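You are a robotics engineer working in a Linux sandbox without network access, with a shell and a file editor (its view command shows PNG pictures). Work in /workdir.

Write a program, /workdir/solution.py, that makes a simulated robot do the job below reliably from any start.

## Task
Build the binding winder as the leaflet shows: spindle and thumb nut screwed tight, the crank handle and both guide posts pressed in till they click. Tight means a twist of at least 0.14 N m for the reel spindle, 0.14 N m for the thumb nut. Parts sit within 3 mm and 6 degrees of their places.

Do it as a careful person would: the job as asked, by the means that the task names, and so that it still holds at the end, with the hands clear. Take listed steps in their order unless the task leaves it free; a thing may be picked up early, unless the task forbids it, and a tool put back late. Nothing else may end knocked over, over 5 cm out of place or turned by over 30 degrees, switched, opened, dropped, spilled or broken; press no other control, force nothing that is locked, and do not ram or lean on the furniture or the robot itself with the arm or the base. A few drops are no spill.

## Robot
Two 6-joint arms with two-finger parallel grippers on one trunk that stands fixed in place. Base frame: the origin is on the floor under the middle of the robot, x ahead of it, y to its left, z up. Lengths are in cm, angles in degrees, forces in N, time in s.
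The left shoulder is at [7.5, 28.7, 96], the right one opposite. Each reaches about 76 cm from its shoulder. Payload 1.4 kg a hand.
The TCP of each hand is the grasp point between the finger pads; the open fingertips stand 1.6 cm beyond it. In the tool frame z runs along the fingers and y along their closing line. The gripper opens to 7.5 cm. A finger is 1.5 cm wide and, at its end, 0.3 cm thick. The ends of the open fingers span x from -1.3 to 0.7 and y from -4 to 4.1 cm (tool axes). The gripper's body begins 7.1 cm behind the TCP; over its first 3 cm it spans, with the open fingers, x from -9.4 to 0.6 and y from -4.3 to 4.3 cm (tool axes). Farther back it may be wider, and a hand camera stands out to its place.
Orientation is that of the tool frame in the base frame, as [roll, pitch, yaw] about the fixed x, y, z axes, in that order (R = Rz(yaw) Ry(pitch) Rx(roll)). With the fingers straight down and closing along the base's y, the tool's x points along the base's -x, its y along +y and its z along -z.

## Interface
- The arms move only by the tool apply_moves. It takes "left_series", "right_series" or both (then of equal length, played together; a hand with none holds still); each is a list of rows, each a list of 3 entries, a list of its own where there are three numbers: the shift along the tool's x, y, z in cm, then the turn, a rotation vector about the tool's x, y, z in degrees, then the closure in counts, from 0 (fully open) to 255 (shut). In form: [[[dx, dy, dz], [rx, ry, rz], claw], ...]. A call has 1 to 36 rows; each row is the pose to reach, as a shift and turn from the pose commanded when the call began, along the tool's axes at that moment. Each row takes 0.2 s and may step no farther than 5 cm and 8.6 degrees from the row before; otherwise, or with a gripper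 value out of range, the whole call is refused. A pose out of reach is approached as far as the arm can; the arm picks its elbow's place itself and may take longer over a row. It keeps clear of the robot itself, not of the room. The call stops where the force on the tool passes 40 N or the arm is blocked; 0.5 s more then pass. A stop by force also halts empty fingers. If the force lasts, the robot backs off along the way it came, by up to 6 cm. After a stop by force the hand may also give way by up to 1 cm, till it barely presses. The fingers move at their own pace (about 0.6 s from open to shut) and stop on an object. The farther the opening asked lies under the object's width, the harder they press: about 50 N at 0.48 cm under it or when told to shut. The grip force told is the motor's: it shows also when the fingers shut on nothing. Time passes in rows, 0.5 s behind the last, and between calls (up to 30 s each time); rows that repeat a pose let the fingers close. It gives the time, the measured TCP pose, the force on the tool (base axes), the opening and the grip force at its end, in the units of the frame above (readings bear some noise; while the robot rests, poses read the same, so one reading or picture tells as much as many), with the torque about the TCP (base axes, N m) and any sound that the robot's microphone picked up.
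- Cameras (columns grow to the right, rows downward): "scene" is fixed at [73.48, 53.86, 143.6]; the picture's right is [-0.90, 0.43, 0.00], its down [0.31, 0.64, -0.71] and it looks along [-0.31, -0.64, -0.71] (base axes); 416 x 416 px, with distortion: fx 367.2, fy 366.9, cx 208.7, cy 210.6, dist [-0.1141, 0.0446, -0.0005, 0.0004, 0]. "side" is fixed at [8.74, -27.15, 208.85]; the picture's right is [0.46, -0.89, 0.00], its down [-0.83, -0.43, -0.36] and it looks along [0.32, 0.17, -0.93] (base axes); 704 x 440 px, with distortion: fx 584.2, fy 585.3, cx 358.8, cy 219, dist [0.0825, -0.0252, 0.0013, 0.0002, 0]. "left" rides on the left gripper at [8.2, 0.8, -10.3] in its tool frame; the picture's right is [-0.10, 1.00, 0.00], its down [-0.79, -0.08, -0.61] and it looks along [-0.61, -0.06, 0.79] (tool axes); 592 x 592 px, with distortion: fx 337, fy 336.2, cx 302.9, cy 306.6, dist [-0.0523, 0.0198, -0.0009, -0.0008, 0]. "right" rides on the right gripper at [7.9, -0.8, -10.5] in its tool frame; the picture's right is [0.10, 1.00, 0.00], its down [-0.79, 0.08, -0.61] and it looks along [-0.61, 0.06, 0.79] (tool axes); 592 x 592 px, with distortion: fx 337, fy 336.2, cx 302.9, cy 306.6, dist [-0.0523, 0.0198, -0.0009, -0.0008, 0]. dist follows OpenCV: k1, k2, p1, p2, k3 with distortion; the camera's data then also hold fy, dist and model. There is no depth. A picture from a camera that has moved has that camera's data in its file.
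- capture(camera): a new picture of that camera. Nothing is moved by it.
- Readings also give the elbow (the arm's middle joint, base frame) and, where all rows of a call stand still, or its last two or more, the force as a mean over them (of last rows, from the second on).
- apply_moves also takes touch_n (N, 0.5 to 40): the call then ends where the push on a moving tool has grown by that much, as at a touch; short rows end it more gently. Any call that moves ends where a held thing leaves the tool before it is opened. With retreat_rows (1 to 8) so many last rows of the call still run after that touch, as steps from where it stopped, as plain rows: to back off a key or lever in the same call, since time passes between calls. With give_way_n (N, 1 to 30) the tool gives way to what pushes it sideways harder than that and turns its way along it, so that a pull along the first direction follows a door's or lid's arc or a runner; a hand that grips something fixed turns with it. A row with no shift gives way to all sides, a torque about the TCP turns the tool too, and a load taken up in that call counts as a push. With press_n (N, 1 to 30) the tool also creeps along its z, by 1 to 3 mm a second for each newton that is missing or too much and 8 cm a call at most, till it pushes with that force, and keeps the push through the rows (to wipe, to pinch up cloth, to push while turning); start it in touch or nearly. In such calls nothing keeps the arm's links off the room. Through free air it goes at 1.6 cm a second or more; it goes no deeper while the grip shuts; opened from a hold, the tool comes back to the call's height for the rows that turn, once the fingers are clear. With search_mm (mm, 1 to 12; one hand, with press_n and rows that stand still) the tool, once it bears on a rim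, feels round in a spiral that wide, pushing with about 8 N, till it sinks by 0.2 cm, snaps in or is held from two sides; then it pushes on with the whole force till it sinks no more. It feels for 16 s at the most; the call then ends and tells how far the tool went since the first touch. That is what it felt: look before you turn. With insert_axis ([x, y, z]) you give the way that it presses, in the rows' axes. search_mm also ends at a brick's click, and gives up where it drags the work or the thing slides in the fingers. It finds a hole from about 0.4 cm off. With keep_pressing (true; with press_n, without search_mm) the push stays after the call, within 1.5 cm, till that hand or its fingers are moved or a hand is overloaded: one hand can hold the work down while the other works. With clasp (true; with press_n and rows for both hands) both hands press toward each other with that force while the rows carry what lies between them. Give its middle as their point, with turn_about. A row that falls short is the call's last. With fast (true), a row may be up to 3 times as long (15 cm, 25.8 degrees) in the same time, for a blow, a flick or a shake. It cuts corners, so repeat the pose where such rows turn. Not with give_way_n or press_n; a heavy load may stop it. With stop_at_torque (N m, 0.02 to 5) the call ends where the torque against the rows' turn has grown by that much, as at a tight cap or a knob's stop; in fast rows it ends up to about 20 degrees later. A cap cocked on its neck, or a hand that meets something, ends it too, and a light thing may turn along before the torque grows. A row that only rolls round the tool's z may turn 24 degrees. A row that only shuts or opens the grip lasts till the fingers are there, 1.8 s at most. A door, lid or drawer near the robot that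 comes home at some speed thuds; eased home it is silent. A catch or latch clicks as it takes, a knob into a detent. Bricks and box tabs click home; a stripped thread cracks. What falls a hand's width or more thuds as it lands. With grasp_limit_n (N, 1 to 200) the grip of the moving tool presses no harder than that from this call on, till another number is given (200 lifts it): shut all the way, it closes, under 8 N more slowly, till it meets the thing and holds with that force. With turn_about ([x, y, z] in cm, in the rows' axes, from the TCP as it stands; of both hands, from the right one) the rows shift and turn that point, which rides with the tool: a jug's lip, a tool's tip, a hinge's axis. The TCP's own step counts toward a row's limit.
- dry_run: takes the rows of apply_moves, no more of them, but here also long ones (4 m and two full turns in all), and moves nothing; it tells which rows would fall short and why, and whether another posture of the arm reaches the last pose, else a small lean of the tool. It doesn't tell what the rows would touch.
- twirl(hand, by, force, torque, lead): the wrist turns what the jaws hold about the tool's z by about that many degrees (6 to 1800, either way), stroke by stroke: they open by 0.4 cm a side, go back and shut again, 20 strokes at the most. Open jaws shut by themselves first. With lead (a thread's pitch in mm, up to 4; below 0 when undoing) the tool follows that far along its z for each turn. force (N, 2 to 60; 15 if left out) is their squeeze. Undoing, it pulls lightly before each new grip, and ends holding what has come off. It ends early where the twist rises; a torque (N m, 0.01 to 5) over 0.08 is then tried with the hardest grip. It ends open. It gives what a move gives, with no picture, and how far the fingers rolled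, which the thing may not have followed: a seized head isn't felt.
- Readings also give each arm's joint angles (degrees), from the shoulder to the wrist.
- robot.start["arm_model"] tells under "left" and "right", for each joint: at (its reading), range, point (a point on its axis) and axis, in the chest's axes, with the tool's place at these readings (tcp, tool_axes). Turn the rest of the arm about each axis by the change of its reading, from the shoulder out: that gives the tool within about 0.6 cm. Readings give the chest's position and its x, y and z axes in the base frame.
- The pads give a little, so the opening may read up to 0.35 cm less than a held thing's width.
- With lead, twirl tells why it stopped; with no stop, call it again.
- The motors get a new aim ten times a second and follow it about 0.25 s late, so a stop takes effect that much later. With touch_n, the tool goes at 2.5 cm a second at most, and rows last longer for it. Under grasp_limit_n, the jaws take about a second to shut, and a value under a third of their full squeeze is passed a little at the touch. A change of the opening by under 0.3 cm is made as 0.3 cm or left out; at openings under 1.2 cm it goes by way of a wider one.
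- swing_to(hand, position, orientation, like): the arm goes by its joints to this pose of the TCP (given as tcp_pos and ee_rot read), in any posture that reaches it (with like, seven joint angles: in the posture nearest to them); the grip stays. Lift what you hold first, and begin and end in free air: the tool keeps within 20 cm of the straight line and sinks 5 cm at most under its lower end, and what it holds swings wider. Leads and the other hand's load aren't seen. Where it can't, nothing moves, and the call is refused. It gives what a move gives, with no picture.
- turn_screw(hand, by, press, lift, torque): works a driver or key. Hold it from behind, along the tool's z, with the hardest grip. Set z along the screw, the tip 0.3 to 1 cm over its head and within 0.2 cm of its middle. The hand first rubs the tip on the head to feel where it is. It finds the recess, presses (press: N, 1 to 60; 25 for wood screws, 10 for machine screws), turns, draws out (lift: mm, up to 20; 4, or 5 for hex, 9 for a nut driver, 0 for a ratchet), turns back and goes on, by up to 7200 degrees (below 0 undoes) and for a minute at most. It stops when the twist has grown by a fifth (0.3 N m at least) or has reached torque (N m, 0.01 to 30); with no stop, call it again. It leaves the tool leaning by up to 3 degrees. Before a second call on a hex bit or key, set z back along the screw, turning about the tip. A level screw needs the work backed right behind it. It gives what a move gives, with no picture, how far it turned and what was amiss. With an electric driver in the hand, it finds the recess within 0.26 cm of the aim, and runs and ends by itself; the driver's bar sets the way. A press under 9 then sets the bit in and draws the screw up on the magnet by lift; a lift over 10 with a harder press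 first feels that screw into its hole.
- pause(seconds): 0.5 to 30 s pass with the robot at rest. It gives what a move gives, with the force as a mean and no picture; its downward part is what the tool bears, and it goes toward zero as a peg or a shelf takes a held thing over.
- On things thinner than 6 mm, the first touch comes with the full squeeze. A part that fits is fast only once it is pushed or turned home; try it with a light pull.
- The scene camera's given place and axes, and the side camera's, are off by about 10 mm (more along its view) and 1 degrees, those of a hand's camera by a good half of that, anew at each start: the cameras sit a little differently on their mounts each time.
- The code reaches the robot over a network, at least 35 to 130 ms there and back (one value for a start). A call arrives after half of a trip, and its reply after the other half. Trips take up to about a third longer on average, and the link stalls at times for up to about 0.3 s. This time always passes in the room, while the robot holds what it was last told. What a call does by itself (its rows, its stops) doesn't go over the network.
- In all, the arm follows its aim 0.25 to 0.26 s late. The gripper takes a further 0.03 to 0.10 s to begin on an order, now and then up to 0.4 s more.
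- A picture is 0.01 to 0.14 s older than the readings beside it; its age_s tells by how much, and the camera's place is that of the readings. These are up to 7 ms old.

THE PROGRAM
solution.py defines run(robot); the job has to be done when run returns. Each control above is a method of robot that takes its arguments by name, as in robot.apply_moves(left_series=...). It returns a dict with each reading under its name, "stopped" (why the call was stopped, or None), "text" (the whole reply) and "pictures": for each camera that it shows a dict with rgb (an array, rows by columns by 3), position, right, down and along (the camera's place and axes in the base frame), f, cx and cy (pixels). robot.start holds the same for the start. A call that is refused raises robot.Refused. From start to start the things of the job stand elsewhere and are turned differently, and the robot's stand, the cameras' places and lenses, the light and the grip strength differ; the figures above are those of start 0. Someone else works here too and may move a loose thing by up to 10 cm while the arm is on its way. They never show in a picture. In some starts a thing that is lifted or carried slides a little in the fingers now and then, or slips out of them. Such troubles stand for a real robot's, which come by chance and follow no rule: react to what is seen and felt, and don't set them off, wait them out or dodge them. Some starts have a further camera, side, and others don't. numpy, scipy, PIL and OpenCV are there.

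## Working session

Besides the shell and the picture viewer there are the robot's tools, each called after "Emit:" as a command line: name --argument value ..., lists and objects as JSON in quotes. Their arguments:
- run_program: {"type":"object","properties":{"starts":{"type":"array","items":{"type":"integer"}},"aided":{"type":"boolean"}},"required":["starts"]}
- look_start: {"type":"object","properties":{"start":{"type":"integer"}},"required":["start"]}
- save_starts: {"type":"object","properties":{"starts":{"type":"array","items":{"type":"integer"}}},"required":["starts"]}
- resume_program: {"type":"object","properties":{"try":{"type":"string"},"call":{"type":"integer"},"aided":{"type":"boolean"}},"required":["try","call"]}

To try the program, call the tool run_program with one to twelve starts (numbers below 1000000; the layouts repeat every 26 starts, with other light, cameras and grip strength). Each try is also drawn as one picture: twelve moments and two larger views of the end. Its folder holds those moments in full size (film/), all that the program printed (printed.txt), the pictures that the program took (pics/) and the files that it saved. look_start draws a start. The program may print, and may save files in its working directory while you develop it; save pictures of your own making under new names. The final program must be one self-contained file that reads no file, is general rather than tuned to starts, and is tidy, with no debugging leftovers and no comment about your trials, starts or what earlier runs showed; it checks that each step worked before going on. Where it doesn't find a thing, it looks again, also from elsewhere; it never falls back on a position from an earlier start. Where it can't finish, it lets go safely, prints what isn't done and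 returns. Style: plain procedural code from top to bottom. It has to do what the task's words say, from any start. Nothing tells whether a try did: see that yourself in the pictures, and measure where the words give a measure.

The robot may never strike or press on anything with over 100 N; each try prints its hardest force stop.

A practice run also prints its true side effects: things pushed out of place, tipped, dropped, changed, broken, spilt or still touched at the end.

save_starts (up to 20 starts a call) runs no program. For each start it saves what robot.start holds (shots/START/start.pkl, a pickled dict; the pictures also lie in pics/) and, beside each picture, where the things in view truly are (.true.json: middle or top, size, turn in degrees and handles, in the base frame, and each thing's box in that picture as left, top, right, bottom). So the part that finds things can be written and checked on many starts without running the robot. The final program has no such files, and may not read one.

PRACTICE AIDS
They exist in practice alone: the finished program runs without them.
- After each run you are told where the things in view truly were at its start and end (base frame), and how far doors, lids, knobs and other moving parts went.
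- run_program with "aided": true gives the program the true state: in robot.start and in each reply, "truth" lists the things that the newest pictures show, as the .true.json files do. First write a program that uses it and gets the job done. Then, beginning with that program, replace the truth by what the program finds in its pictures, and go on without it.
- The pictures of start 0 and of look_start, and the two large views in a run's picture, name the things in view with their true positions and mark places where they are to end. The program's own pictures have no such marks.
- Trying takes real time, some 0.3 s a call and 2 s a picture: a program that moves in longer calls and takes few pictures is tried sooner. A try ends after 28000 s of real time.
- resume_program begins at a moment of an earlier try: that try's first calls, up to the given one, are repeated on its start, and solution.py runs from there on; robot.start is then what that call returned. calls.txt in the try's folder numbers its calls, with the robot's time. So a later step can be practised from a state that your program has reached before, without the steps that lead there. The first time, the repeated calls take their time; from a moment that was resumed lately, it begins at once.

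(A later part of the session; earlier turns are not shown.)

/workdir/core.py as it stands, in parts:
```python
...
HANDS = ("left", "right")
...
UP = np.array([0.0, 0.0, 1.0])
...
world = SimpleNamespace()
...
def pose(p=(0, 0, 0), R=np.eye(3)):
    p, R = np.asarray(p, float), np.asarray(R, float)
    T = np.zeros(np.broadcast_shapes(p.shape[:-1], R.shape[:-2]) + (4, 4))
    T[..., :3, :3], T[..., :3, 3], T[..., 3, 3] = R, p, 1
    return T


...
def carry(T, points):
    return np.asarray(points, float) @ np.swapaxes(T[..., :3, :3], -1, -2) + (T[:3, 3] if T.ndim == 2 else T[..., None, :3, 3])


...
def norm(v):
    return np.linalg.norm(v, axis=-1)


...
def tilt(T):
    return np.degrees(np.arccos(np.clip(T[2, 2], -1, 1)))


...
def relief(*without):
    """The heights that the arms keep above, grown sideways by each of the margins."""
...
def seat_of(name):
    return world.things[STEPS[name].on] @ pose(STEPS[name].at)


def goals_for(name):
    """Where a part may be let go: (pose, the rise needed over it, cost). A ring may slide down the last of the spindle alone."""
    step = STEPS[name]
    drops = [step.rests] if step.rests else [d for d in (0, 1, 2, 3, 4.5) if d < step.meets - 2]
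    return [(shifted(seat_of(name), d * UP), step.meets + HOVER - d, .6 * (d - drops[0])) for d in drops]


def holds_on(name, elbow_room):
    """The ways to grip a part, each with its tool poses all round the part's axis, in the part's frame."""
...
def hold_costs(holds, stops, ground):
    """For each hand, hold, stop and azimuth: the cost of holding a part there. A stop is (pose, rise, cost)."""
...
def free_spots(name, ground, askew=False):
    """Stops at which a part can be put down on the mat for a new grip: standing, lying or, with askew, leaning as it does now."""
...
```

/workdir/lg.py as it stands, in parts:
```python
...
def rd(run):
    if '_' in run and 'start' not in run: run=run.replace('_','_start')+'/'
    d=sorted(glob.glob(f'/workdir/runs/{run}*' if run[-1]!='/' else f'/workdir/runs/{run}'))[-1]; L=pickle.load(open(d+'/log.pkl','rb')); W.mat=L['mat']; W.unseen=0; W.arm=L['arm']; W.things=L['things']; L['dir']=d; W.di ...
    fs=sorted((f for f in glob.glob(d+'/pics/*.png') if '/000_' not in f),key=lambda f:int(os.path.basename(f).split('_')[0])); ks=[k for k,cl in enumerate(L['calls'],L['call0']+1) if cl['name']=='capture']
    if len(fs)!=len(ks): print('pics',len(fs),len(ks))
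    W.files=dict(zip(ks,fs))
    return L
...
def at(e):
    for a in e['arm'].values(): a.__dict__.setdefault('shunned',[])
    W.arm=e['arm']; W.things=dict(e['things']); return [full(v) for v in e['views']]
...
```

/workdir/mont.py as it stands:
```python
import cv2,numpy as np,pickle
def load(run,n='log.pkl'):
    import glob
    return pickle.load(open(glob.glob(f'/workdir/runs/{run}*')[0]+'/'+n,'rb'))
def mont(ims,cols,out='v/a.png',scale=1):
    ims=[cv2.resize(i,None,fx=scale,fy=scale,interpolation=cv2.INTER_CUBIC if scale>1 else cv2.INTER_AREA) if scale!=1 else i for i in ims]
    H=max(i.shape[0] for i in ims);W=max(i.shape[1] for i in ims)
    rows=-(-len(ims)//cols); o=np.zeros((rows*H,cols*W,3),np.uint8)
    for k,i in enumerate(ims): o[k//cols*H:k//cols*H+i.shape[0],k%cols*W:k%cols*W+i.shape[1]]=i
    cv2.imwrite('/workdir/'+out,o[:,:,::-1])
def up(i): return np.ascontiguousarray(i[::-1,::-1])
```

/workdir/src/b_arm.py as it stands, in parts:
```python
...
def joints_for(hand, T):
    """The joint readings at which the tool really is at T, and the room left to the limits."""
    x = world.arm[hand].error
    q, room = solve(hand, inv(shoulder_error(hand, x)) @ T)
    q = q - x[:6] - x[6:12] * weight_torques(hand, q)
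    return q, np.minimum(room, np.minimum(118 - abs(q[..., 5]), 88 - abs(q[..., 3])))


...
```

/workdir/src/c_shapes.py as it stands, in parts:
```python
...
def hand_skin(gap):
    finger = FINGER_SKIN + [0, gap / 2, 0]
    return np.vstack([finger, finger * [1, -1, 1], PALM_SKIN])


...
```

```bash
cd /workdir; cat src/k_screw.py src/l_main.py; cat lg.py x_dbg.py
```

```text
# ---------------------------------------------------------------- turning and screwing

PITCH = .125
THREAD_TURNS = 6
TIGHT = .14


def around(T, axis, angles):
    """The pose T turned about the upright line through a point."""
    return pose(axis, spin(2, angles)) @ pose(-np.asarray(axis)) @ T


def turn_about(stroke, start, end, speed, push=None):
    """Swings the tool about the stroke's axis, between two angles counted from where the stroke begins."""
    poses = around(stroke.tool, stroke.axis, np.linspace(start, end, int(abs(end - start) / 4) + 2))
    if not drive(stroke.hand, paced(stroke.hand, joint_path(stroke.hand, poses), speed), push=push):
        raise Trouble("the " + stroke.hand + " hand was stopped in a turn")


def twist(stroke):
    """The torque (N m) against a clockwise turn about the stroke's axis, with the joints' friction in it."""
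    lever = (tool(stroke.hand)[:3, 3] - stroke.axis) / 100
    return world.reply[stroke.hand + "_ft_torque"][2] + np.cross(lever, world.arm[stroke.hand].force)[2]


def begin_strokes(name, by, widest=False):
    """Puts open fingers round a part such that they can turn it, clockwise if by is negative."""
    stroke = plan_strokes(name, abs(by), widest)
    stroke.tool = around(stroke.tool, world.things[name][:3, 3], -min(stroke.by, by) * (by > 0))
    stroke.axis = world.things["spindle" if name == "crank" else name][:3, 3]
    note("strokes", name, stroke.hand, 180 - tilt(stroke.hold.poses[0]), stroke.hold.width, stroke.by, by)
    approach(name, stroke.hand, inv(world.things[name]) @ stroke.tool, stroke.hold)
    glide(stroke.hand, stroke.tool, .6)
    return stroke


def take_hold(name, stroke, force):
    home_in(stroke.hand, stroke.tool, carry(stroke.tool, PAD), .15, height_tolerance=.15)
    shut_on(name, stroke.hand, stroke.hold, force)


def turn_part(name, by, force, speed):
    """Turns a part stroke by stroke, with a grip so light that the fingers slip once the part is fast."""
    stroke = begin_strokes(name, by)
    by = np.clip(by, -stroke.by, stroke.by) if name == "crank" else by
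    count = int(np.ceil(abs(by) / stroke.by))
    for k in range(count):
        if k:
            turn_about(stroke, by / count, 0, 3.5)
        take_hold(name, stroke, force)
        turn_about(stroke, 0, by / count, speed, -UP * (name in THREADED))
        note("stroke", name, by / count, twist(stroke))
        set_fingers(stroke.hand, stroke.hold.opening, 200)
        sunk = np.clip(-by / count / 360 * PITCH, 0, max(offset(name)[1], 0)) * (name in THREADED)
        stroke.tool, world.things[name] = shifted(stroke.tool, -sunk * UP), shifted(world.things[name], -sunk * UP)
    for turning in {"cream", name} if name in ("cream", "crank") else ():
        world.things[turning] = around(world.things[turning], stroke.axis, by)
    rise(stroke.hand)


def tighten(name):
    """Turns a part on in small steps with a firm grip. Returns the twist that it surely bore.

    The same steps with open fingers first show how much of the reading is the arm's own friction."""
    stroke = begin_strokes(name, -18, widest=True)
    angles, idle, felt = -np.arange(0, min(stroke.by, 18) + 1, 3), [], [0]
    for start, end in zip(angles, angles[1:]):
        turn_about(stroke, start, end, .6)
        idle.append(twist(stroke))
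    turn_about(stroke, angles[-1], 0, 1.5)
    take_hold(name, stroke, 200)
    for start, end, friction in zip(angles, angles[1:], idle):
        turn_about(stroke, start, end, .6, -UP)
        felt.append(twist(stroke) - friction)
        note("firm", name, end, friction, felt[-1])
        borne = max(felt[-1] - .12, min(felt[-2:]) - .02)
        if borne > TIGHT:
            break
    let_go(stroke.hand)
    return borne


def screw_tight(name):
    """Runs a part down its thread and tightens it. One that spins idly or never sinks has missed the thread."""
    borne = []
    for _ in range(6):
        turn_part(name, -360 * np.clip(offset(name)[1] / PITCH, .15, THREAD_TURNS) - 55, 30 if name == "spindle" else 12, 2.2)
        if not inspect(name):
            raise Trouble("the " + name + " has left its thread")
        if offset(name)[1] > STEPS[name].rests - .1:
            break
        if is_on(name, .2):
            borne.append(tighten(name))
            if borne[-1] > TIGHT and inspect(name) and is_on(name, .2):
                return
    if offset(name)[1] > STEPS[name].rests - .1 or len(borne) > 4 and max(borne) < TIGHT / 2:
        world.off_thread.add(name)
    raise Trouble("the " + name + " does not get tight")


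def turn_socket(handle):
    """Turns the cream flange, by its hub or by the crank, till the socket points along the base as in the leaflet."""
    for tolerance in (2.4, 2.4, 3, 3.5, 4):
        miss = wrap(heading(world.things["base"][:3, 0]) - heading((seat_of("crank") - world.things["spindle"])[:3, 3]))
        note("socket", miss)
        if abs(miss) < tolerance:
            return
        turn_part(handle, miss, 18, 1.5 if handle == "cream" else .5)
        if not inspect(handle):
            raise Trouble("the " + handle + " has left its place")
    raise Trouble("the socket does not stay in line")


# ---------------------------------------------------------------- the job

def is_fitted(name):
    if name in PRESSED:
        return name in world.clicked and is_on(name, .4, 1.0)
    return name not in world.off_thread and is_on(name, STEPS[name].rests + .22)


def locate(name):
    """Finds a part, whether it is on its place already or loose."""
    near_seat = name in world.things and offset(name)[0] < 2.5
    if not (near_seat and inspect(name)):
        find(name)


def watcher_in_way(hand):
    """Whether the other arm stands where this one has to rise."""
    way = joints_for(hand, line(tool(hand), above(hand, tool(hand), world.arm[hand].gap)))[0]
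    return apart(hand, arm_skin(hand, way)).min() < 5.5


def leave(name, hand):
    """Lets go of a part on its place and looks how it sits."""
    world.things[name], world.arm[hand].held = place_of(name), None
    set_fingers(hand, world.arm[hand].hold.opening, 200)
    if watcher_in_way(hand):
        park(OTHER[hand])
    world.things[name] = shifted(seat_of(name), STEPS[name].rests * UP)
    rise(hand)
    if not inspect(name):
        raise Trouble("the " + name + " is not on its place")


def put_on(name):
    """Brings a part onto its place. A push fit binds when it leans in the fingers; a new grip there sets it straight."""
    hand, goal, near = fetch(name)
    slide_on(name, hand, goal, near)
    if name in PRESSED:
        press_home(name, hand)
    leave(name, hand)
    if name in PRESSED and name not in world.clicked and is_on(name, .45):
        plan = plan_move(name, goals_for(name))
        if plan.final and np.isfinite(plan.cost):
            take(name, plan)
            press_home(name, plan.hand)
            leave(name, plan.hand)
    if name in THREADED and offset(name)[1] < STEPS[name].rests - .22:
        world.off_thread.add(name)
    if not is_fitted(name):
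        raise Trouble("the " + name + " does not sit in its place")


def do_step(name):
    """Carries out one step of the leaflet, from wherever its part is now."""
    empty_hands(name)
    if not holder(name):
        locate(name)
    if holder(name) or not is_fitted(name):
        put_on(name)
    if name in THREADED:
        screw_tight(name)
    if name in ("cream", "crank"):
        turn_socket(name)
    yaw = heading(world.things[name][:3, 0]) - heading(seat_of(name)[:3, 0]) if name == "cream" else 0
    world.things[name] = seat_of(name) @ pose(R=spin(2, yaw))


def works(action, *arguments):
    """Tells whether an action went through; if not, the mishap is kept in mind."""
    try:
        action(*arguments)
        return True
    except (Trouble, world.robot.Refused, ValueError, LookupError, cv2.error) as trouble:
        note("TROUBLE", arguments[0] if arguments else "", str(trouble), "" if isinstance(trouble, Trouble) else traceback.format_exc()[-700:])
        world.upset = str(trouble)
        return False


def come_free(hand):
    """Lifts a hand off its work. A part that is fast on its place is let go."""
    arm = world.arm[hand]
    rest(hand)
    if arm.held in world.clicked or not arm.held and arm.opening == 0:
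        let_go(hand)
    elif not works(rise, hand) and arm.held and offset(arm.held)[0] < 1 and offset(arm.held)[1] < STEPS[arm.held].meets:
        rest(hand)
        let_go(hand)


def sight_from_aside(hand):
    """Measures anew how a part lies in a hand, with the help of the other hand's camera."""
    name, azimuth = world.arm[hand].held, heading(np.cross(tool(hand)[:3, 1], UP)) + np.array([85, -85])
    points = carry(place_of(name), np.outer([-.2, .4, 1], form_of(name).top * UP))
    sight_held(hand, [look(hand)] + look_at(OTHER[hand], points, [name], azimuth, 35, 21), wary=True)
    park(OTHER[hand])


def back_off():
    """After a mishap: frees the hands, shuns the pose that was being tried, and looks whether anything has moved."""
    if world.trying:
        world.arm[world.trying[0]].shunned.append(world.trying[1])
    world.unseen, world.trying = 0, None
    for hand in HANDS:
        if not is_parked(hand):
            works(come_free, hand)
    for hand in 2 * HANDS:
        if not world.arm[hand].held:
            works(park, hand)
    for hand in HANDS:
        if world.arm[hand].held:
            works(sight_from_aside, hand)
    if "block" in world.things and "base" in world.things:
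        find("base")
        views = look_closely("block")
        if views:
            refind("block", views)
    world.upset = None


def persist(tries, action, *arguments):
    """Tries an action again after each mishap. Tells whether it worked."""
    return any((not world.upset or works(back_off)) and works(action, *arguments) for _ in range(tries))


def find_everything():
    world.unseen = 12.2
    for hand in HANDS:
        park(hand)
    views = look_all_over()
    note("survey", view=views)
    for name in ("base", "block", "post1", "post2", "teal", "cream", "roll", "spacer", "nut", "spindle", "crank"):
        find_in(name, views)
    if "base" not in world.things or "block" not in world.things:
        raise Trouble("the base or the post block is not in view")
    world.unseen = 0


def clear_hands():
    empty_hands()
    for hand in HANDS:
        park(hand)


def build():
    """Goes through the leaflet. The reel turns at a touch, so the crank is checked once more at the end."""
    while world.to_do:
        name = world.to_do[0]
        checkpoint(name)
        for later in world.to_do[1:] if name in ("spindle", "teal", "cream") else ():
            persist(3, bring_out, later)
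        if not persist(7, do_step, name):
            return
        note("DONE", name)
        world.to_do.pop(0)
    if not persist(3, do_step, "crank"):
        world.to_do.append("crank")


def run(robot):
    wake(robot)
    world.things, world.clicked, world.off_thread, world.to_do = {}, set(), set(), list(STEPS)
    world.upset = world.trying = world.doubted = None
    if not any(works(find_mat) for _ in range(3)):
        print("Nothing done (" + world.upset + ")")
        return
    world.upset = None
    if persist(2, find_everything):
        build()
    reason = world.upset
    persist(3, clear_hands)
    print("Not done: " + ", ".join(world.to_do) + " (" + reason + ")" if world.to_do else "The winder is built.")
import re,cv2,glob,sys,pickle,os,numpy as np,core as c
from mont import mont
np.set_printoptions(precision=2, suppress=True, linewidth=170)
c.note=lambda *a,**k:None
W=c.world
NM={'winder base':'base','post block':'block','reel spindle':'spindle','spacer ring':'spacer','teal reel flange':'teal','pink binding roll':'roll','cream reel flange':'cream','thumb nut':'nut','crank handle':'crank','guide post':'post'}
def rd(run):
    if '_' in run and 'start' not in run: run=run.replace('_','_start')+'/'
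    d=sorted(glob.glob(f'/workdir/runs/{run}*' if run[-1]!='/' else f'/workdir/runs/{run}'))[-1]; L=pickle.load(open(d+'/log.pkl','rb')); W.mat=L['mat']; W.unseen=0; W.arm=L['arm']; W.things=L['things']; L['dir']=d; W.dir=d
    fs=sorted((f for f in glob.glob(d+'/pics/*.png') if '/000_' not in f),key=lambda f:int(os.path.basename(f).split('_')[0])); ks=[k for k,cl in enumerate(L['calls'],L['call0']+1) if cl['name']=='capture']
    if len(fs)!=len(ks): print('pics',len(fs),len(ks))
    W.files=dict(zip(ks,fs))
    return L
def full(v):
    if v.rgb is None:
        v.rgb=cv2.imread(W.files[v.call])[:,:,::-1].copy(); v.smooth=cv2.GaussianBlur(v.rgb.astype(np.float32),(0,0),1.0)
    return v
def at(e):
    for a in e['arm'].values(): a.__dict__.setdefault('shunned',[])
    W.arm=e['arm']; W.things=dict(e['things']); return [full(v) for v in e['views']]
def tru(t,n):
    return [(*x['centre'],x['yaw'],x['tilt']) for x in t or [] if NM.get(x['name'])==n.rstrip('12')]
def drawn(v,names,centre=None,half=None,size=600):
    if centre is None: m=np.array([296,296.]); r=296
    else: m=c.project(v,centre); r=half*v.K[0,0]/c.norm(centre-v.T[:3,3])
    s=size/2/r; M=np.array([[-s,0,size/2+s*m[0]],[0,-s,size/2+s*m[1]]]); o=cv2.warpAffine(v.rgb,M,(size,size),flags=cv2.INTER_CUBIC if s>1 else cv2.INTER_AREA)
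    for n in names:
        T=W.things[n]
        for h,a in W.arm.items():
            if a.held==n: T=v.hands[h][0]@a.grip
        for p in c.visible_edges(v,n,T)[1]: cv2.circle(o,tuple(np.rint((M@[*p,1])*16).astype(int).tolist()),12,(0,255,0),-1,cv2.LINE_AA,4)
    return o
def name_in(e): return next((x for x in e['text'].split() if x in e['things']),None)
def pics(L,calls,cols=4,half=None,size=400,draw=True):
    ims=[]; seen=set()
    for e in L['log'][::-1]:
        if e['call'] in calls and e['views']:
            n=name_in(e)
            for v in at(e)[::-1]:
                if v.call in seen: continue
                seen.add(v.call)
                o=drawn(v,list(W.things) if draw else [],None if not half else c.middle_of(n,W.things[n]),half,size); cv2.putText(o,f"{v.call} {e['text'][:24]}",(4,14),0,.5,(255,255,0),1); ims.append(o)
    mont(ims[::-1],cols)
def text(L,a,b,skip=(),only=None):
    for e in L['log']:
        w=e['text'].split()[0]
        if a<=e['call']<=b and w not in skip and (not only or w in only):
            n=name_in(e); t=tru(e['truth'],n) if n else []
            print(e['call'],re.sub(r'(?<![0-9])0\.','.',' '.join(e['text'].split())[:130].replace('[ ','[').replace(' ]',']')),*(['T(%.1f %.1f %.1f %d %d)'%x for x in t] if w not in('plan','at','base','carrier') else []))
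if __name__=='__main__':
    L=rd(sys.argv[1]); m=sys.argv[2]
    if m=='t': text(L,int(sys.argv[3]),int(sys.argv[4]),*( [(),sys.argv[5][1:].split(',')] if len(sys.argv)>5 and sys.argv[5][0]=='+' else [sys.argv[5].split(',')] if len(sys.argv)>5 else []))
    if m=='p': pics(L,[int(x) for x in sys.argv[3].split(',')],int(sys.argv[4]),float(sys.argv[5]) or None,int(sys.argv[6]),len(sys.argv)<8)
    if m=='r':
        ims=[]
        for k in sys.argv[3].split(','):
            f=W.files[int(k)]; s=int(sys.argv[5]); o=cv2.resize(cv2.imread(f)[::-1,::-1,::-1],(s,s),interpolation=cv2.INTER_AREA); cv2.putText(o,k,(4,14),0,.5,(255,255,0),1); ims.append(o)
        mont(ims,int(sys.argv[4]))
    if m=='c':
        last=None
        for k,cl in enumerate(L['calls'],L['call0']+1):
            r=cl['reply']
            if int(sys.argv[3])<=k<=int(sys.argv[4]):
                h=(cl['hand'] or [cl['kw'].get('hand')])[0]
                print(k,cl['name'][:5],h and h[0],r.get('clock'),r.get(f'{h}_tcp_pos',''),r.get(f'{h}_finger_gap',''),r.get('stopped') or '',r.get('heard',''),*[tru(r.get('truth'),n) for n in sys.argv[5:]])


import pickle, time, copy, traceback
np.set_printoptions(precision=2, suppress=True, linewidth=170)
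LOG, CALLS = [], []
RESUME = None


def strip(v):
    v = copy.copy(v)
    v.smooth = v.rgb = None
    return v


def note(*a, view=None, tag=None, located=False):
    if tag is not None:
        tag.located = located
        tag.call = len(CALLS) + world.call0
        return
    text = ' '.join(('%.2f' % x if isinstance(x, float) else str(x)) for x in a)
    if a[0] in ('TROUBLE',):
        world.troubles = getattr(world, 'troubles', 0) + 1
        if world.troubles < 7:
            print(len(CALLS) + world.call0, text[8:70], 'EXCEPTION' * ('File' in text))
    views = [] if view is None else view if isinstance(view, list) else [view]
    LOG.append(dict(text=text, call=len(CALLS) + world.call0, clock=world.reply.get('clock'), views=[strip(v) for v in views], things={n: place_of(n) for n in world.things},
                    arm={h: lean_copy(a) for h, a in world.arm.items()}, truth=getattr(world, 'truth', None)))


def lean_copy(a):
    a = copy.copy(a)
    a.sights = []
    return a


class Logged:
    def __init__(s, robot):
        s.robot, s.start, s.Refused = robot, robot.start, robot.Refused

    def __getattr__(s, name):
        def call(**kw):
            r = getattr(s.robot, name)(**kw)
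            if 'truth' in r:
                world.truth = r['truth']
            CALLS.append(dict(name=name, kw={k: v for k, v in kw.items() if 'series' not in k}, hand=[h for h in HANDS if h + '_series' in kw],
                              reply={k: v for k, v in r.items() if k not in ('pictures', 'text')}, aim={h: a.aim for h, a in world.arm.items()},
                              held={h: a.held for h, a in world.arm.items()}))
            return r
        return call


def checkpoint(name):
    d = {k: v for k, v in vars(world).items() if k not in ('robot',)}
    d['call0'] = len(CALLS) + world.call0
    pickle.dump(d, open('cp_%s_%d.pkl' % (name, d['call0']), 'wb'))
    finish()


def finish():
    pickle.dump(dict(log=LOG, calls=CALLS, call0=world.call0, arm=world.arm, mat=world.mat, things=world.things), open('log.pkl', 'wb'))


real_run = run


def run(robot):
    world.call0 = 0
    try:
        if RESUME:
            vars(world).update(pickle.load(open('/workdir/runs/' + RESUME + '.pkl', 'rb')))
            world.robot = Logged(robot)
            resumed()
        else:
            real_run(Logged(robot))
    except Exception:
        print(traceback.format_exc()[-600:])
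    finally:
        finish()


def resumed():
    if holder(world.to_do[0]):
        works(check_grips)
        print(persist(7, do_step, world.to_do[0]), world.upset)
        return
    build()
    print(world.to_do, world.upset)
    persist(3, clear_hands)
```

```bash
cd /workdir; cat src/f_space.py; python3 lg.py 047_113 t 0 400 +plan,TROUBLE,DONE,rake,down | head -50
```

```text
# ---------------------------------------------------------------- free space and ways through it

MAP_STEP, MAP_CORNER, MAP_SIZE = .25, np.array([-10.0, -90.0]), np.array([480, 720])
MAP = MAP_CORNER + MAP_STEP * np.moveaxis(np.indices(MAP_SIZE), 0, -1)
MARGINS = np.array([0, .25, .5, 1, 1.5, 2.25], np.float32)
AZIMUTHS = np.arange(-180, 180, 10.0)
PARKED = np.array([42, -8, 100, 72, 0, 0.0])
JOINT_RANGE = np.array([[-95, -40, 28, -85, -70, -112], [95, 100, 160, 85, 70, 112]])


def map_cells(points):
    cells = np.clip(np.rint((points[..., :2] - MAP_CORNER) / MAP_STEP).astype(int), 0, MAP_SIZE - 1)
    return cells[..., 0], cells[..., 1]


def table_heights(*without):
    """The heights of the table and of the things that rest on it."""
    heights = (MAT_Z - .3 * (np.abs(MAP - world.mat) > MAT_HALF).any(-1) - 3 * (MAP[..., 0] < world.mat[0] - 20.2)).astype(np.float32)
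    for T, body in bodies_except(*without, *(arm.held for arm in world.arm.values())):
        points = carry(T, body.points)
        cells = cv2.convexHull(np.rint((points[:, :2] - MAP_CORNER) / MAP_STEP * 16).astype(np.int32)[:, ::-1].copy())
        heights = np.maximum(heights, cv2.fillConvexPoly(np.zeros_like(heights), cells, float(points[:, 2].max()), shift=4))
    return heights


def relief(*without):
    """The heights that the arms keep above, grown sideways by each of the margins."""
    x, ahead, aside = MAP[..., 0], MAP[..., 0] - world.mat[0], np.abs(MAP[..., 1] - world.mat[1])
    leaflet = (aside < 27) * np.clip((ahead - MAT_HALF[0] - 1) * 1.5, 0, 28)
    beside_mat = 35 * ((aside > MAT_HALF[1] + 6) & (ahead > 8))
    own_shelf = (x < 18) * 12 + (x < 11) * 20
    heights = np.maximum(table_heights(*without), MAT_Z + np.max([leaflet, beside_mat, own_shelf, 0 * x + world.unseen], axis=0))
    discs = [cv2.getStructuringElement(cv2.MORPH_ELLIPSE, (2 * int(m / MAP_STEP) + 1,) * 2) for m in MARGINS]
    return np.stack([cv2.dilate(heights.astype(np.float32), disc) for disc in discs], -1)


def clearance(ground, points):
    return np.minimum(MARGINS, points[..., 2:].astype(np.float32) - ground[map_cells(points)]).max(-1)


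def link_skin(hand, q):
    """Points round the forearm and the wrist."""
    elbow, wrist, neck = np.moveaxis(chain(hand, q)[1][..., 2:5, None, :], -3, 0)
    middles = np.concatenate([elbow + (wrist - elbow) * np.array([[0, .25, .5, .7, .85]]).T, wrist + (neck - wrist) * np.array([[0, .33, .67, 1]]).T], -2)
    ball = 4.5 * unit(np.vstack([np.eye(3), -np.eye(3), circle(1, -1, count=6)]))
    return (middles[..., None, :] + ball).reshape(middles.shape[:-2] + (-1, 3))


def arm_skin(hand, q, gap=None):
    """Points on the arm, the hand and what it holds."""
    arm = world.arm[hand]
    points = hand_skin(arm.gap if gap is None else gap)
    if arm.held:
        points = np.vstack([points, carry(arm.grip, form_of(arm.held).skin)])
    return np.concatenate([carry(true_tool(hand, q, 0, arm.error), points), link_skin(hand, q)], -2)


def apart(hand, points, claimed=()):
    """How near these points of an arm come to the other arm, as it stands and in the postures claimed for it."""
    other = arm_skin(OTHER[hand], np.array([world.arm[OTHER[hand]].q, *claimed]))
    return np.minimum(cKDTree(other.reshape(-1, 3)).query(points, distance_upper_bound=8)[0].min(-1), 8)


def joint_line(*postures):
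    return np.vstack([np.linspace(a, b, int(np.abs(b - a).max() / 2) + 2)[k > 0:] for k, (a, b) in enumerate(zip(postures, postures[1:]))])


def route(hand, goal, gap, detours=150):
    """A joint path to goal that keeps clear of everything, over it where needed; None if there is none."""
    start, ground = world.arm[hand].q, relief()
    ends = arm_skin(hand, np.array([start, goal]), gap)
    if apart(hand, ends[1]) < 4:
        return None
    at_ends, least_apart = clearance(ground, ends).min(1, keepdims=True), min(6, apart(hand, ends).min() - .3)

    def is_free(*postures):
        points = arm_skin(hand, joint_line(*postures), gap)
        wanted = np.minimum(1.4, (at_ends - .55 + .3 * norm(points[:, None] - ends)).min(1))
        return (clearance(ground, points) >= wanted).all() and apart(hand, points).min() > least_apart

    tucked = [np.r_[q[0], PARKED[1:4], q[4:]] for q in (start, goal)]
    ways = [(start, goal)]
    for lift in (5, 10, 16, 24, 34):
        a, b = (np.array([q[0], max(q[1] - lift, min(q[1], -25)), *q[2:]]) for q in (start, goal))
        ways += [(start, a, b, goal)] + [(start, a, *tucked, b, goal)] * (lift > 12)
    for way in ways:
        if is_free(*way):
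            return joint_line(*way)
    swerves = np.random.default_rng(0).normal([0, -10, 0, 0, 0, 0], [7, 10, 16, 16, 12, 14], (detours, 6))
    vias = [next((via for via in np.clip(end + swerves, *JOINT_RANGE) if is_free(end, via) and is_free(via, tuck)), None)
            for end, tuck in zip((start, goal), tucked)]
    if vias[0] is None or vias[1] is None or not is_free(*tucked):
        return None
    return joint_line(start, vias[0], *([] if is_free(*vias) else tucked), vias[1], goal)


def travel(hand, goal, opening=None, strict=True):
    """Takes the arm through free air to these joint readings, with the fingers as narrow as they may be on the way."""
    arm = world.arm[hand]
    gap = arm.gap if opening is None else min(arm.gap, opening)
    path = route(hand, goal, gap)
    if path is None and not is_parked(OTHER[hand]) and world.arm[OTHER[hand]].held is None:
        park(OTHER[hand])
        path = route(hand, goal, gap)
    if path is None:
        raise Trouble("no free way for the " + hand + " arm")
    rows = paced(hand, path, 2.6 if arm.held else 3.8)
    if opening is not None:
        opening = np.where(np.arange(len(rows)) < len(rows) - 4, min(arm.opening, opening), opening)
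    if not drive(hand, rows, opening) and (strict or world.halted):
        raise Trouble("the " + hand + " arm was stopped on its way")


def parking(hand):
    return PARKED * [SIDE[hand], 1, 1, 1, 1, 1]


def is_parked(hand):
    return np.abs(world.arm[hand].q - parking(hand)).max() < 4


def park(hand):
    if not is_parked(hand):
        travel(hand, parking(hand))


def strain(q, room):
    """How awkward a posture is."""
    return np.where(room > .3, 3 * np.exp(-room / 5) + (q[..., 4] / 60) ** 2 + (q[..., 5] / 110) ** 2, np.inf)


def viewpoints(hand, point, distance, azimuth, pitch, claimed=()):
    """Joint readings from which the hand's camera sees a point, the best first, with their costs."""
    D, A, P = (a.ravel() for a in np.meshgrid(distance * np.array([1, 1.2, 1.5, 1.9]), AZIMUTHS, np.arange(-30, 61, 10.0)))
    R = tool_axes(A, P)
    sight = R @ spin(1, -18)[:, 2]
    T = pose(point - D[:, None] * sight - R @ world.arm[hand].mount[:3, 3], R)
    q, room = joints_for(hand, T)
    aside = np.abs(wrap(A[:, None] - np.atleast_1d(azimuth))).min(1)
    cost = strain(q, room - 2) + (aside / 30) ** 2 + ((P - pitch) / 20) ** 2 + 4 * (D / distance - 1)
    order, ground, found = np.argsort(cost)[:np.isfinite(cost).sum()], relief(), []
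    for k in (order[first:first + 100] for first in range(0, len(order), 100)):
        points = arm_skin(hand, q[k], 7.5)
        distances = apart(hand, points, claimed)
        free = (clearance(ground, points).min(-1) > 1.6) & (distances > world.arms_apart)
        found += [(cost[i] + (8 - d) / 2, q[i], point - D[i] * sight[i]) for i, d in zip(k[free], distances[free])]
        if len(found) > 40:
            break
    return sorted(found, key=lambda f: f[0])


def look_at(hand, points, names, azimuth, pitch, distance, claimed=()):
    """Takes the hand's camera to where it sees these points of the named things well, and looks. Returns that view in a list, or none."""
    points, other = np.reshape(points, (-1, 3)), OTHER[hand]
    in_front = hand_bodies(tool(other), world.arm[other].gap) + bodies_except(*names)
    found = viewpoints(hand, points.mean(0), distance, azimuth, pitch, claimed)
    for _, q, _ in sorted(found, key=lambda f: f[0] + 25 * blocked(points, f[2], in_front, .1).mean())[:6]:
        if route(hand, q, world.arm[hand].gap, 40) is not None:
            travel(hand, q, 7.5, strict=False)
            view = look(hand)
            return [view] if in_picture(view, project(view, points.mean(0)), 60) else []
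    return []


def way_off(T):
    """The direction nearest to straight up in which open fingers leave what is between them."""
    return unit(UP - T[..., :3, 1] * T[..., 2:3, 1])


def above(hand, T, gap, least=2.5):
    """The nearest pose from which the hand can travel: straight over T or, for an empty hand, also back from it."""
    ground, steps = relief(), np.arange(0, 16, .5)
    up, back = way_off(T), -T[:3, 2]
    ways = np.array([up] if world.arm[hand].held else [up, unit(up + back), back, unit(back - up * (back @ up - .3))])
    poses = pose(steps[:, None] * ways[:, None]) @ T
    q, room = joints_for(hand, poses)
    ease = np.minimum(clearance(ground, arm_skin(hand, q, gap)).min(-1), 1.5)
    usable = np.logical_and.accumulate((room >= np.minimum(.2, room[:, :1])) & (ease >= np.minimum(ease[:, :1], .25) - .01), 1)
    worth = 10 * ease + 3 * np.minimum(steps, least) - .3 * steps - .5 * np.arange(len(ways))[:, None]
    return poses[np.unravel_index(np.where(usable, worth, -np.inf).argmax(), worth.shape)]


def rise(hand, least=2.5):
    glide(hand, above(hand, tool(hand), world.arm[hand].gap, least), 1.0)
52 plan spindle right 75.00 4.00 2.80 True 3.99
88 TROUBLE spindle the spindle is no longer where it was T(66.7 2.5 83.8 -142 0)
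245 DONE spindle T(67.2 2.4 83.1 -131 0)
247 plan spacer left 55.00 .97 5.60 True 5.68
285 DONE spacer T(67.3 2.4 79.5 -112 0)
287 TROUBLE teal no hand gets at the teal T(72.8 35.2 75.1 -74 0)
299 TROUBLE teal no hand gets at the teal T(72.8 35.2 75.1 -74 0)
311 TROUBLE teal no hand gets at the teal T(72.8 35.2 75.1 -74 0)
323 TROUBLE teal no hand gets at the teal T(72.8 35.2 75.1 -74 0)
335 TROUBLE teal no hand gets at the teal T(72.8 35.2 75.1 -74 0)
347 TROUBLE teal no hand gets at the teal T(72.8 35.2 75.1 -74 0)
359 TROUBLE teal no hand gets at the teal T(72.8 35.2 75.1 -74 0)
```

```bash
cd /workdir; cat > t62.py <<'E'
import lg,numpy as np,core as c
from core import *
L=lg.rd('047_113')
e=[e for e in L['log'] if e['text'].startswith('confirm teal')][0]
lg.at(e); world.arms_apart=5.8
print(world.mat,{n:T[:3,3] for n,T in world.things.items()})
name='teal'
holds=holds_on(name,.8); g=relief(name)
s=hold_costs(holds,[(world.things[name],3,0)],g); en=hold_costs(holds,goals_for(name),g)
print([180-tilt(h.poses[0]) for h in holds])
print(s.min((2,3))); print(en.min((2,3)))
spots=free_spots(name,g); print([T[:3,3] for T,_,_ in spots])
if spots:
    each=hold_costs(holds,spots,g).min(3); print(each.min(1)); print(each[0])
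E
python3 t62.py
```

```text
[64.5  7. ] {'base': array([68.42,  6.88, 74.38]), 'block': array([ 54.54, -16.46,  74.28]), 'post1': array([ 54.54, -16.47,  74.86]), 'post2': array([ 54.53, -12.27,  74.86]), 'teal': array([74.17, 35.25, 74.31]), 'cream': array([ 68.39, -22.09,  74.33]), 'roll': array([50.52, 33.04, 74.3 ]), 'spacer': array([68.48,  2.38, 79.04]), 'nut': array([ 48.44, -12.68,  74.29]), 'spindle': array([68.48,  2.38, 77.09]), 'crank': array([ 49.32, -22.22,  74.97])}
[np.float64(35.0), np.float64(32.50000000000003), np.float64(30.0), np.float64(27.49999999999997), np.float64(24.99999999999997), np.float64(22.49999999999997), np.float64(19.99999999999997), np.float64(17.49999999999997), np.float64(14.999999999999972), np.float64(12.5), np.float64(10.000000000000028), np.float64(7.499999999999972), np.float64(5.0), np.float64(2.499999999999943), np.float64(0.0), np.float64(2.499999999999943), np.float64(5.0), np.float64(7.500000000000028), np.float64(10.000000000000028), np.float64(12.5), np.float64(15.0), np.float64(17.5), np.float64(20.0), np.float64(22.5), np.float64(25.0), np.float64(27.5), np.float64(30.0), np.float64(32.5), np.float64(35.0), np.float64(37.5), np.float64(40.0), np.float64(42.5), np.float64(45.0), np.float64(47.5), np.float64(50.0), np.float64(52.499999999999986), np.float64(54.999999999999986), np.float64(57.499999999999986), np.float64(60.000000000000014), np.float64(62.5)]
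[[ inf  inf  inf  inf  inf  inf  inf  inf  inf  inf  inf  inf  inf  inf  inf  inf  inf  inf  inf  inf  inf  inf  inf  inf  inf  inf  inf  inf  inf  inf  inf  inf  inf
   inf  inf 1.47 2.02  inf  inf  inf]
 [ inf  inf  inf  inf  inf  inf  inf  inf  inf  inf  inf  inf  inf  inf  inf  inf  inf  inf  inf  inf  inf  inf  inf  inf  inf  inf  inf  inf  inf  inf  inf  inf  inf
   inf  inf  inf  inf  inf  inf  inf]]
[[ inf  inf  inf  inf  inf  inf  inf  inf  inf  inf  inf  inf  inf  inf  inf  inf  inf  inf  inf  inf  inf  inf  inf  inf  inf  inf  inf  inf  inf  inf  inf  inf  inf
   inf  inf  inf  inf 4.14 2.96 1.58]
 [ inf  inf  inf  inf  inf  inf  inf  inf  inf  inf  inf  inf  inf  inf  inf  inf  inf  inf  inf  inf  inf  inf  inf  inf  inf  inf  inf  inf  inf  inf  inf  inf  inf
   inf  inf  inf  inf 1.68 0.81 0.48]]
[array([62.5, 29. , 74.3])]
[[0.13]
 [ inf]]
[[ inf]
 [ inf]
 [ inf]
 [5.25]
 [5.29]
 [4.41]
 [3.65]
 [3.83]
 [6.53]
 [ inf]
 [ inf]
 [ inf]
 [ inf]
 [ inf]
 [ inf]
 [ inf]
 [ inf]
 [ inf]
 [ inf]
 [ inf]
 [ inf]
 [ inf]
 [ inf]
 [1.61]
 [0.57]
 [0.23]
 [0.16]
 [0.13]
 [0.13]
 [0.14]
 [0.15]
 [0.17]
 [0.18]
 [0.2 ]
 [0.48]
 [0.53]
 [1.74]
 [ inf]
 [ inf]
 [ inf]]
```

```bash
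cd /workdir; cat src/c_shapes.py; cat >> t62.py <<'E'
print('---')
for h in holds[-6:]:
    P=h.poses; pts=hand_skin(h.opening)
    low=carry(P[0],pts)[:,2]; k=low.argmin()
    comfort = np.clip(.25 + .15 * (norm(pts[:, [0, 2]] - [0, 1.5]) - .6), .25, 1.5)
    j=(low/comfort).argmin()
    rr=[]
    for hand in HANDS:
        T=seat_of('teal')
        rr.append([round(joints_for(hand,pose(d*UP)@T@P)[1].max(),2) for d in (0,4.5,9.2,10.1,11.4)])
    print(round(180-tilt(P[0]),1),h.height,'low',low[k],pts[k],'ease',(low/comfort)[j],pts[j],low[j],rr)
E
python3 t62.py | sed -n '/---/,$p'
```

```text
# ---------------------------------------------------------------- shapes

def circle(radius, z, x=0.0, y=0.0, count=16):
    a = np.arange(count) * 2 * np.pi / count
    return np.column_stack([x + radius * np.cos(a), y + radius * np.sin(a), np.full(count, z)])


def corners(x, y, z):
    return np.array([[a, b, c] for a in x for b in y for c in z], float)


def hull(points):
    """A convex body: its faces' planes, its vertices and its bounding ball."""
    points = np.asarray(points, float)
    middle = (points.min(0) + points.max(0)) / 2
    return SimpleNamespace(planes=np.unique(ConvexHull(points).equations.round(5), axis=0), points=points,
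                           middle=middle, radius=norm(points - middle).max())


def skin(body, spacing):
    """Points all over a convex body, about that far apart."""
    points = [body.points]
    for triangle in body.points[ConvexHull(body.points).simplices]:
        n = int(2 * norm(triangle - np.roll(triangle, 1, 0)).max() / spacing) + 1
        points.append(np.array([(i, j, n - i - j) for i in range(n + 1) for j in range(n + 1 - i)]) @ triangle / n)
    points = np.vstack(points)
    return points[np.unique(np.round(points / spacing), axis=0, return_index=True)[1]]


def shape(cones=(), holes=(), box=None):
    """Cones are (r0, r1, z0, z1, x, y), holes (r, z, x, y); a box is its length, width and height."""
    cones = [tuple(c) + (0, 0)[:6 - len(c)] for c in cones]
    bodies = [hull(np.vstack([circle(r0, z0, x, y), circle(r1, z1, x, y)])) for r0, r1, z0, z1, x, y in cones]
    if box:
        bodies.append(hull(corners((-box[0] / 2, box[0] / 2), (-box[1] / 2, box[1] / 2), (0, box[2]))))
    rims = {(r, z, x, y) for r0, r1, z0, z1, x, y in cones for r, z in ((r0, z0), (r1, z1))}
    rims |= {tuple(h) + (0, 0)[:4 - len(h)] for h in holes}
    surface = np.vstack([skin(body, 1.5) for body in bodies])
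    rough = np.unique(np.vstack([surface] + [body.points for body in bodies]), axis=0)
    return SimpleNamespace(cones=cones, rims=sorted(rims), box=box, bodies=bodies, top=rough[:, 2].max(), skin=surface, rough=rough,
                           weight=surface.mean(0) * UP)


BASE_TOP = 2.7
STUD = np.array([4.5, 0, BASE_TOP])
POST_HOLES = np.array([[-6.0, 2.5, BASE_TOP], [-10.0, -2.5, BASE_TOP]])
BLOCK_SEATS = np.array([[x, 0, .6] for x in (-4.2, 0, 4.2)])
SOCKET = np.array([4.5, 0, 2.05])
SHAPES = {
    "base": shape([(.4, .4, BASE_TOP, 3.95, *STUD[:2]), (.4, .3, 3.95, 4.1, *STUD[:2])],
                  [(.37, BASE_TOP, *hole[:2]) for hole in POST_HOLES], (26, 13.6, BASE_TOP)),
    "block": shape([], [(.33, 1.8, *seat[:2]) for seat in BLOCK_SEATS], (13, 4.5, 1.8)),
    "spindle": shape([(1.8, 1.8, 0, 1.6), (1.8, 1.6, 1.6, 1.8), (.6, .6, 1.8, 10.7), (.32, .32, 10.7, 11.95)], [(.4, 0)]),
    "spacer": shape([(2, 2, 0, .9)], [(.62, .9), (.62, 0)]),
    "teal": shape([(5.6, 5.6, 0, .33), (1.5, 1.5, .33, 1.58)], [(.6, 1.58), (.6, 0)]),
    "roll": shape([(2.8, 2.8, 0, 5.8)], [(1.63, 5.8), (1.63, 0)]),
    "cream": shape([(1.5, 1.5, 0, .88), (5.62, 5.62, .88, 1.16), (1.35, 1.35, 1.16, 2.38), (.78, .78, 1.16, SOCKET[2], *SOCKET[:2])],
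                   [(.6, 2.38), (.28, SOCKET[2], *SOCKET[:2])]),
    "socket": shape([(.78, .78, 1.16, SOCKET[2], *SOCKET[:2])], [(.28, SOCKET[2], *SOCKET[:2])]),
    "nut": shape([(1, 1, 0, .5), (1.45, 1.45, .5, 1.45)], [(.37, 1.45), (.37, 0)]),
    "crank": shape([(.15, .26, 0, .15), (.26, .26, .15, .75), (.7, .94, .75, 3.3), (.94, .58, 3.3, 3.63)]),
    "post": shape([(.35, .35, 0, 1.2), (.7, .7, 1.2, 10.65), (.7, .52, 10.65, 10.92)]),
}
SHAPES["socket"].bodies = SHAPES["cream"].bodies

# One finger, with its pad at y = 0, and the rest of the hand; all in the tool frame.
FINGER = [hull([(-.6, 0, 1.55), (.55, 0, 1.55), (-.6, .3, 1.55), (.55, .3, 1.55), (-2.6, .9, -.8), (.6, .9, -.8),
                (-5.1, 0, -3.5), (-5.1, 2.3, -3.5), (-5.1, 0, -6.2), (-5.1, 3.0, -6.2), (.8, 0, -6.2), (.8, 3.0, -6.2), (.8, 2.6, -5)]),
          hull([(-5.1, y, z) for y in (0, 2.6) for z in (-3.5, -7.1)] + [(-9.4, y, z) for y in (0, 2.6) for z in (-5.3, -7.1)])]
FINGERS = {1: FINGER, -1: [hull(body.points * [1, -1, 1]) for body in FINGER]}
PALM = [hull(corners((-9.4, .8), (-4.4, 4.4), (-8.8, -6.2))),
        hull(np.vstack([circle(3.1, z, -4.4, count=8) for z in (-8.8, -20)])),
        hull(corners((-1.5, 7), (-1.2, 1.2), (-12.8, -12))),
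        hull(corners((-1.1, 1.1), (-2.1, 2.1), (-1.1, 1.1)) @ spin(1, 37.6) + (8.4, 0, -12.2))]
FINGER_SKIN = np.vstack([skin(body, 1.2) for body in FINGER] + [body.points for body in FINGER])
PALM_SKIN = np.vstack([skin(body, spacing) for body, spacing in zip(PALM, (1.2, 1.6, 1.2, 1.2))] + [PALM[3].points])
PAD = np.array([0, 0, 1.0])
SIGHT_LINE = np.linspace([8, 0, -10.4], PAD, 12)[:-3]


def hand_bodies(T, gap, camera=True):
    fingers = [(T @ pose((0, s * gap / 2, 0)), body) for s in (1, -1) for body in FINGERS[s]]
    return fingers + [(T, body) for body in PALM[:4 if camera else 2]]


def hand_skin(gap):
    finger = FINGER_SKIN + [0, gap / 2, 0]
    return np.vstack([finger, finger * [1, -1, 1], PALM_SKIN])


def blocked(points, eye, bodies, margin):
    """Which points lie behind one of the convex bodies, grown by margin, as seen from eye."""
    hidden = np.zeros(len(points), bool)
    way = unit(points - eye)
    for T, body in bodies:
        middle = carry(T, body.middle) - eye
        k = np.nonzero(~hidden & (middle @ middle - np.maximum(way @ middle, 0) ** 2 < (body.radius + .5) ** 2))[0]
        if len(k):
            normals = body.planes[:, :3] @ T[:3, :3].T
            near = (points[k] - T[:3, 3]) @ normals.T + body.planes[:, 3] - margin
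            rate = (eye - points[k]) @ normals.T
            t = -near / np.where(np.abs(rate) < 1e-9, 1e-9, rate)
            hidden[k] = np.where(rate < 0, t, 0).max(1).clip(0) < np.where(rate >= 0, t, 1).min(1).clip(max=1)
    return hidden


def outline(form, eye, spacing):
    """Points on the edges of a shape as seen from eye, and the edges' directions; all in the shape's frame."""
    points, ways = [], []

    def add_line(a, b):
        count = int(norm(b - a) / spacing) + 1
        points.append(a + np.outer((np.arange(count) + .5) / count, b - a))
        ways.append(np.tile(unit(b - a), (count, 1)))

    for r, z, x, y in form.rims:
        ring = circle(r, z, x, y, int(np.clip(6.3 * r / spacing, 10, 90)))
        points.append(ring)
        ways.append(np.cross(UP, ring - (x, y, z)) / r)
    for r0, r1, z0, z1, x, y in form.cones:
        level = eye[:2] - (x, y)
        edge_on = (r0 + (r1 - r0) * (eye[2] - z0) / (z1 - z0)) / max(norm(level), 1e-6)
        if abs(edge_on) < 1:
            for a in np.radians(heading(level)) + np.arccos(edge_on) * np.array([1, -1]):
                out = np.array([np.cos(a), np.sin(a), 0])
                add_line(r0 * out + (x, y, z0), r1 * out + (x, y, z1))
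    if form.box:
        c = form.bodies[-1].points
        for i, j in [(i, i + bit) for i in range(8) for bit in (1, 2, 4) if not i & bit]:
            add_line(c[i], c[j])
    points, ways = np.vstack(points), np.vstack(ways)
    seen = ~blocked(points, eye, [(np.eye(4), body) for body in form.bodies], -.01)
    return points[seen], ways[seen]
---
50.0 1.3048576290430347 low 0.53 [0.55 2.35 1.55] ease 1.4731882816633821 [  8.6   -2.1  -10.66] 2.2097824224950733 [[np.float64(1.21), np.float64(-1.57), np.float64(-6.5), np.float64(-7.67), np.float64(-9.49)], [np.float64(1.0), np.float64(-2.14), np.float64(-7.43), np.float64(-8.67), np.float64(-10.58)]]
52.5 1.3011631231149758 low 0.53 [0.55 2.35 1.55] ease 1.0471518278510719 [  9.94  -2.1  -12.4 ] 1.570727741776608 [[np.float64(5.62), np.float64(3.11), np.float64(-1.57), np.float64(-2.7), np.float64(-4.46)], [np.float64(5.47), np.float64(2.6), np.float64(-2.45), np.float64(-3.65), np.float64(-5.51)]]
55.0 1.296000664352021 low 0.5300000000000002 [0.55 2.35 1.55] ease 0.5583770256308901 [  9.94  -2.1  -12.4 ] 0.8375655384463352 [[np.float64(9.83), np.float64(7.63), np.float64(3.22), np.float64(2.14), np.float64(0.44)], [np.float64(9.74), np.float64(7.17), np.float64(2.39), np.float64(1.23), np.float64(-0.56)]]
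57.5 1.2893800797878405 low 0.10381786663274495 [  9.94  -2.1  -12.4 ] ease 0.06921191108849663 [  9.94  -2.1  -12.4 ] 0.10381786663274495 [[np.float64(13.82), np.float64(11.96), np.float64(7.85), np.float64(6.82), np.float64(5.2)], [np.float64(13.8), np.float64(11.56), np.float64(7.07), np.float64(5.97), np.float64(4.25)]]
60.0 1.2813139720814415 low -0.6291185432673785 [  9.94  -2.1  -12.4 ] ease -0.41941236217825234 [  9.94  -2.1  -12.4 ] -0.6291185432673785 [[np.float64(17.57), np.float64(16.07), np.float64(12.3), np.float64(11.33), np.float64(9.79)], [np.float64(17.63), np.float64(15.75), np.float64(11.58), np.float64(10.54), np.float64(8.9)]]
62.5 1.2718176955272906 low -1.3598485051403952 [  9.94  -2.1  -12.4 ] ease -0.9065656700935968 [  9.94  -2.1  -12.4 ] -1.3598485051403952 [[np.float64(21.07), np.float64(19.96), np.float64(16.56), np.float64(15.65), np.float64(14.2)], [np.float64(21.21), np.float64(19.71), np.float64(15.91), np.float64(14.92), np.float64(13.37)]]
```

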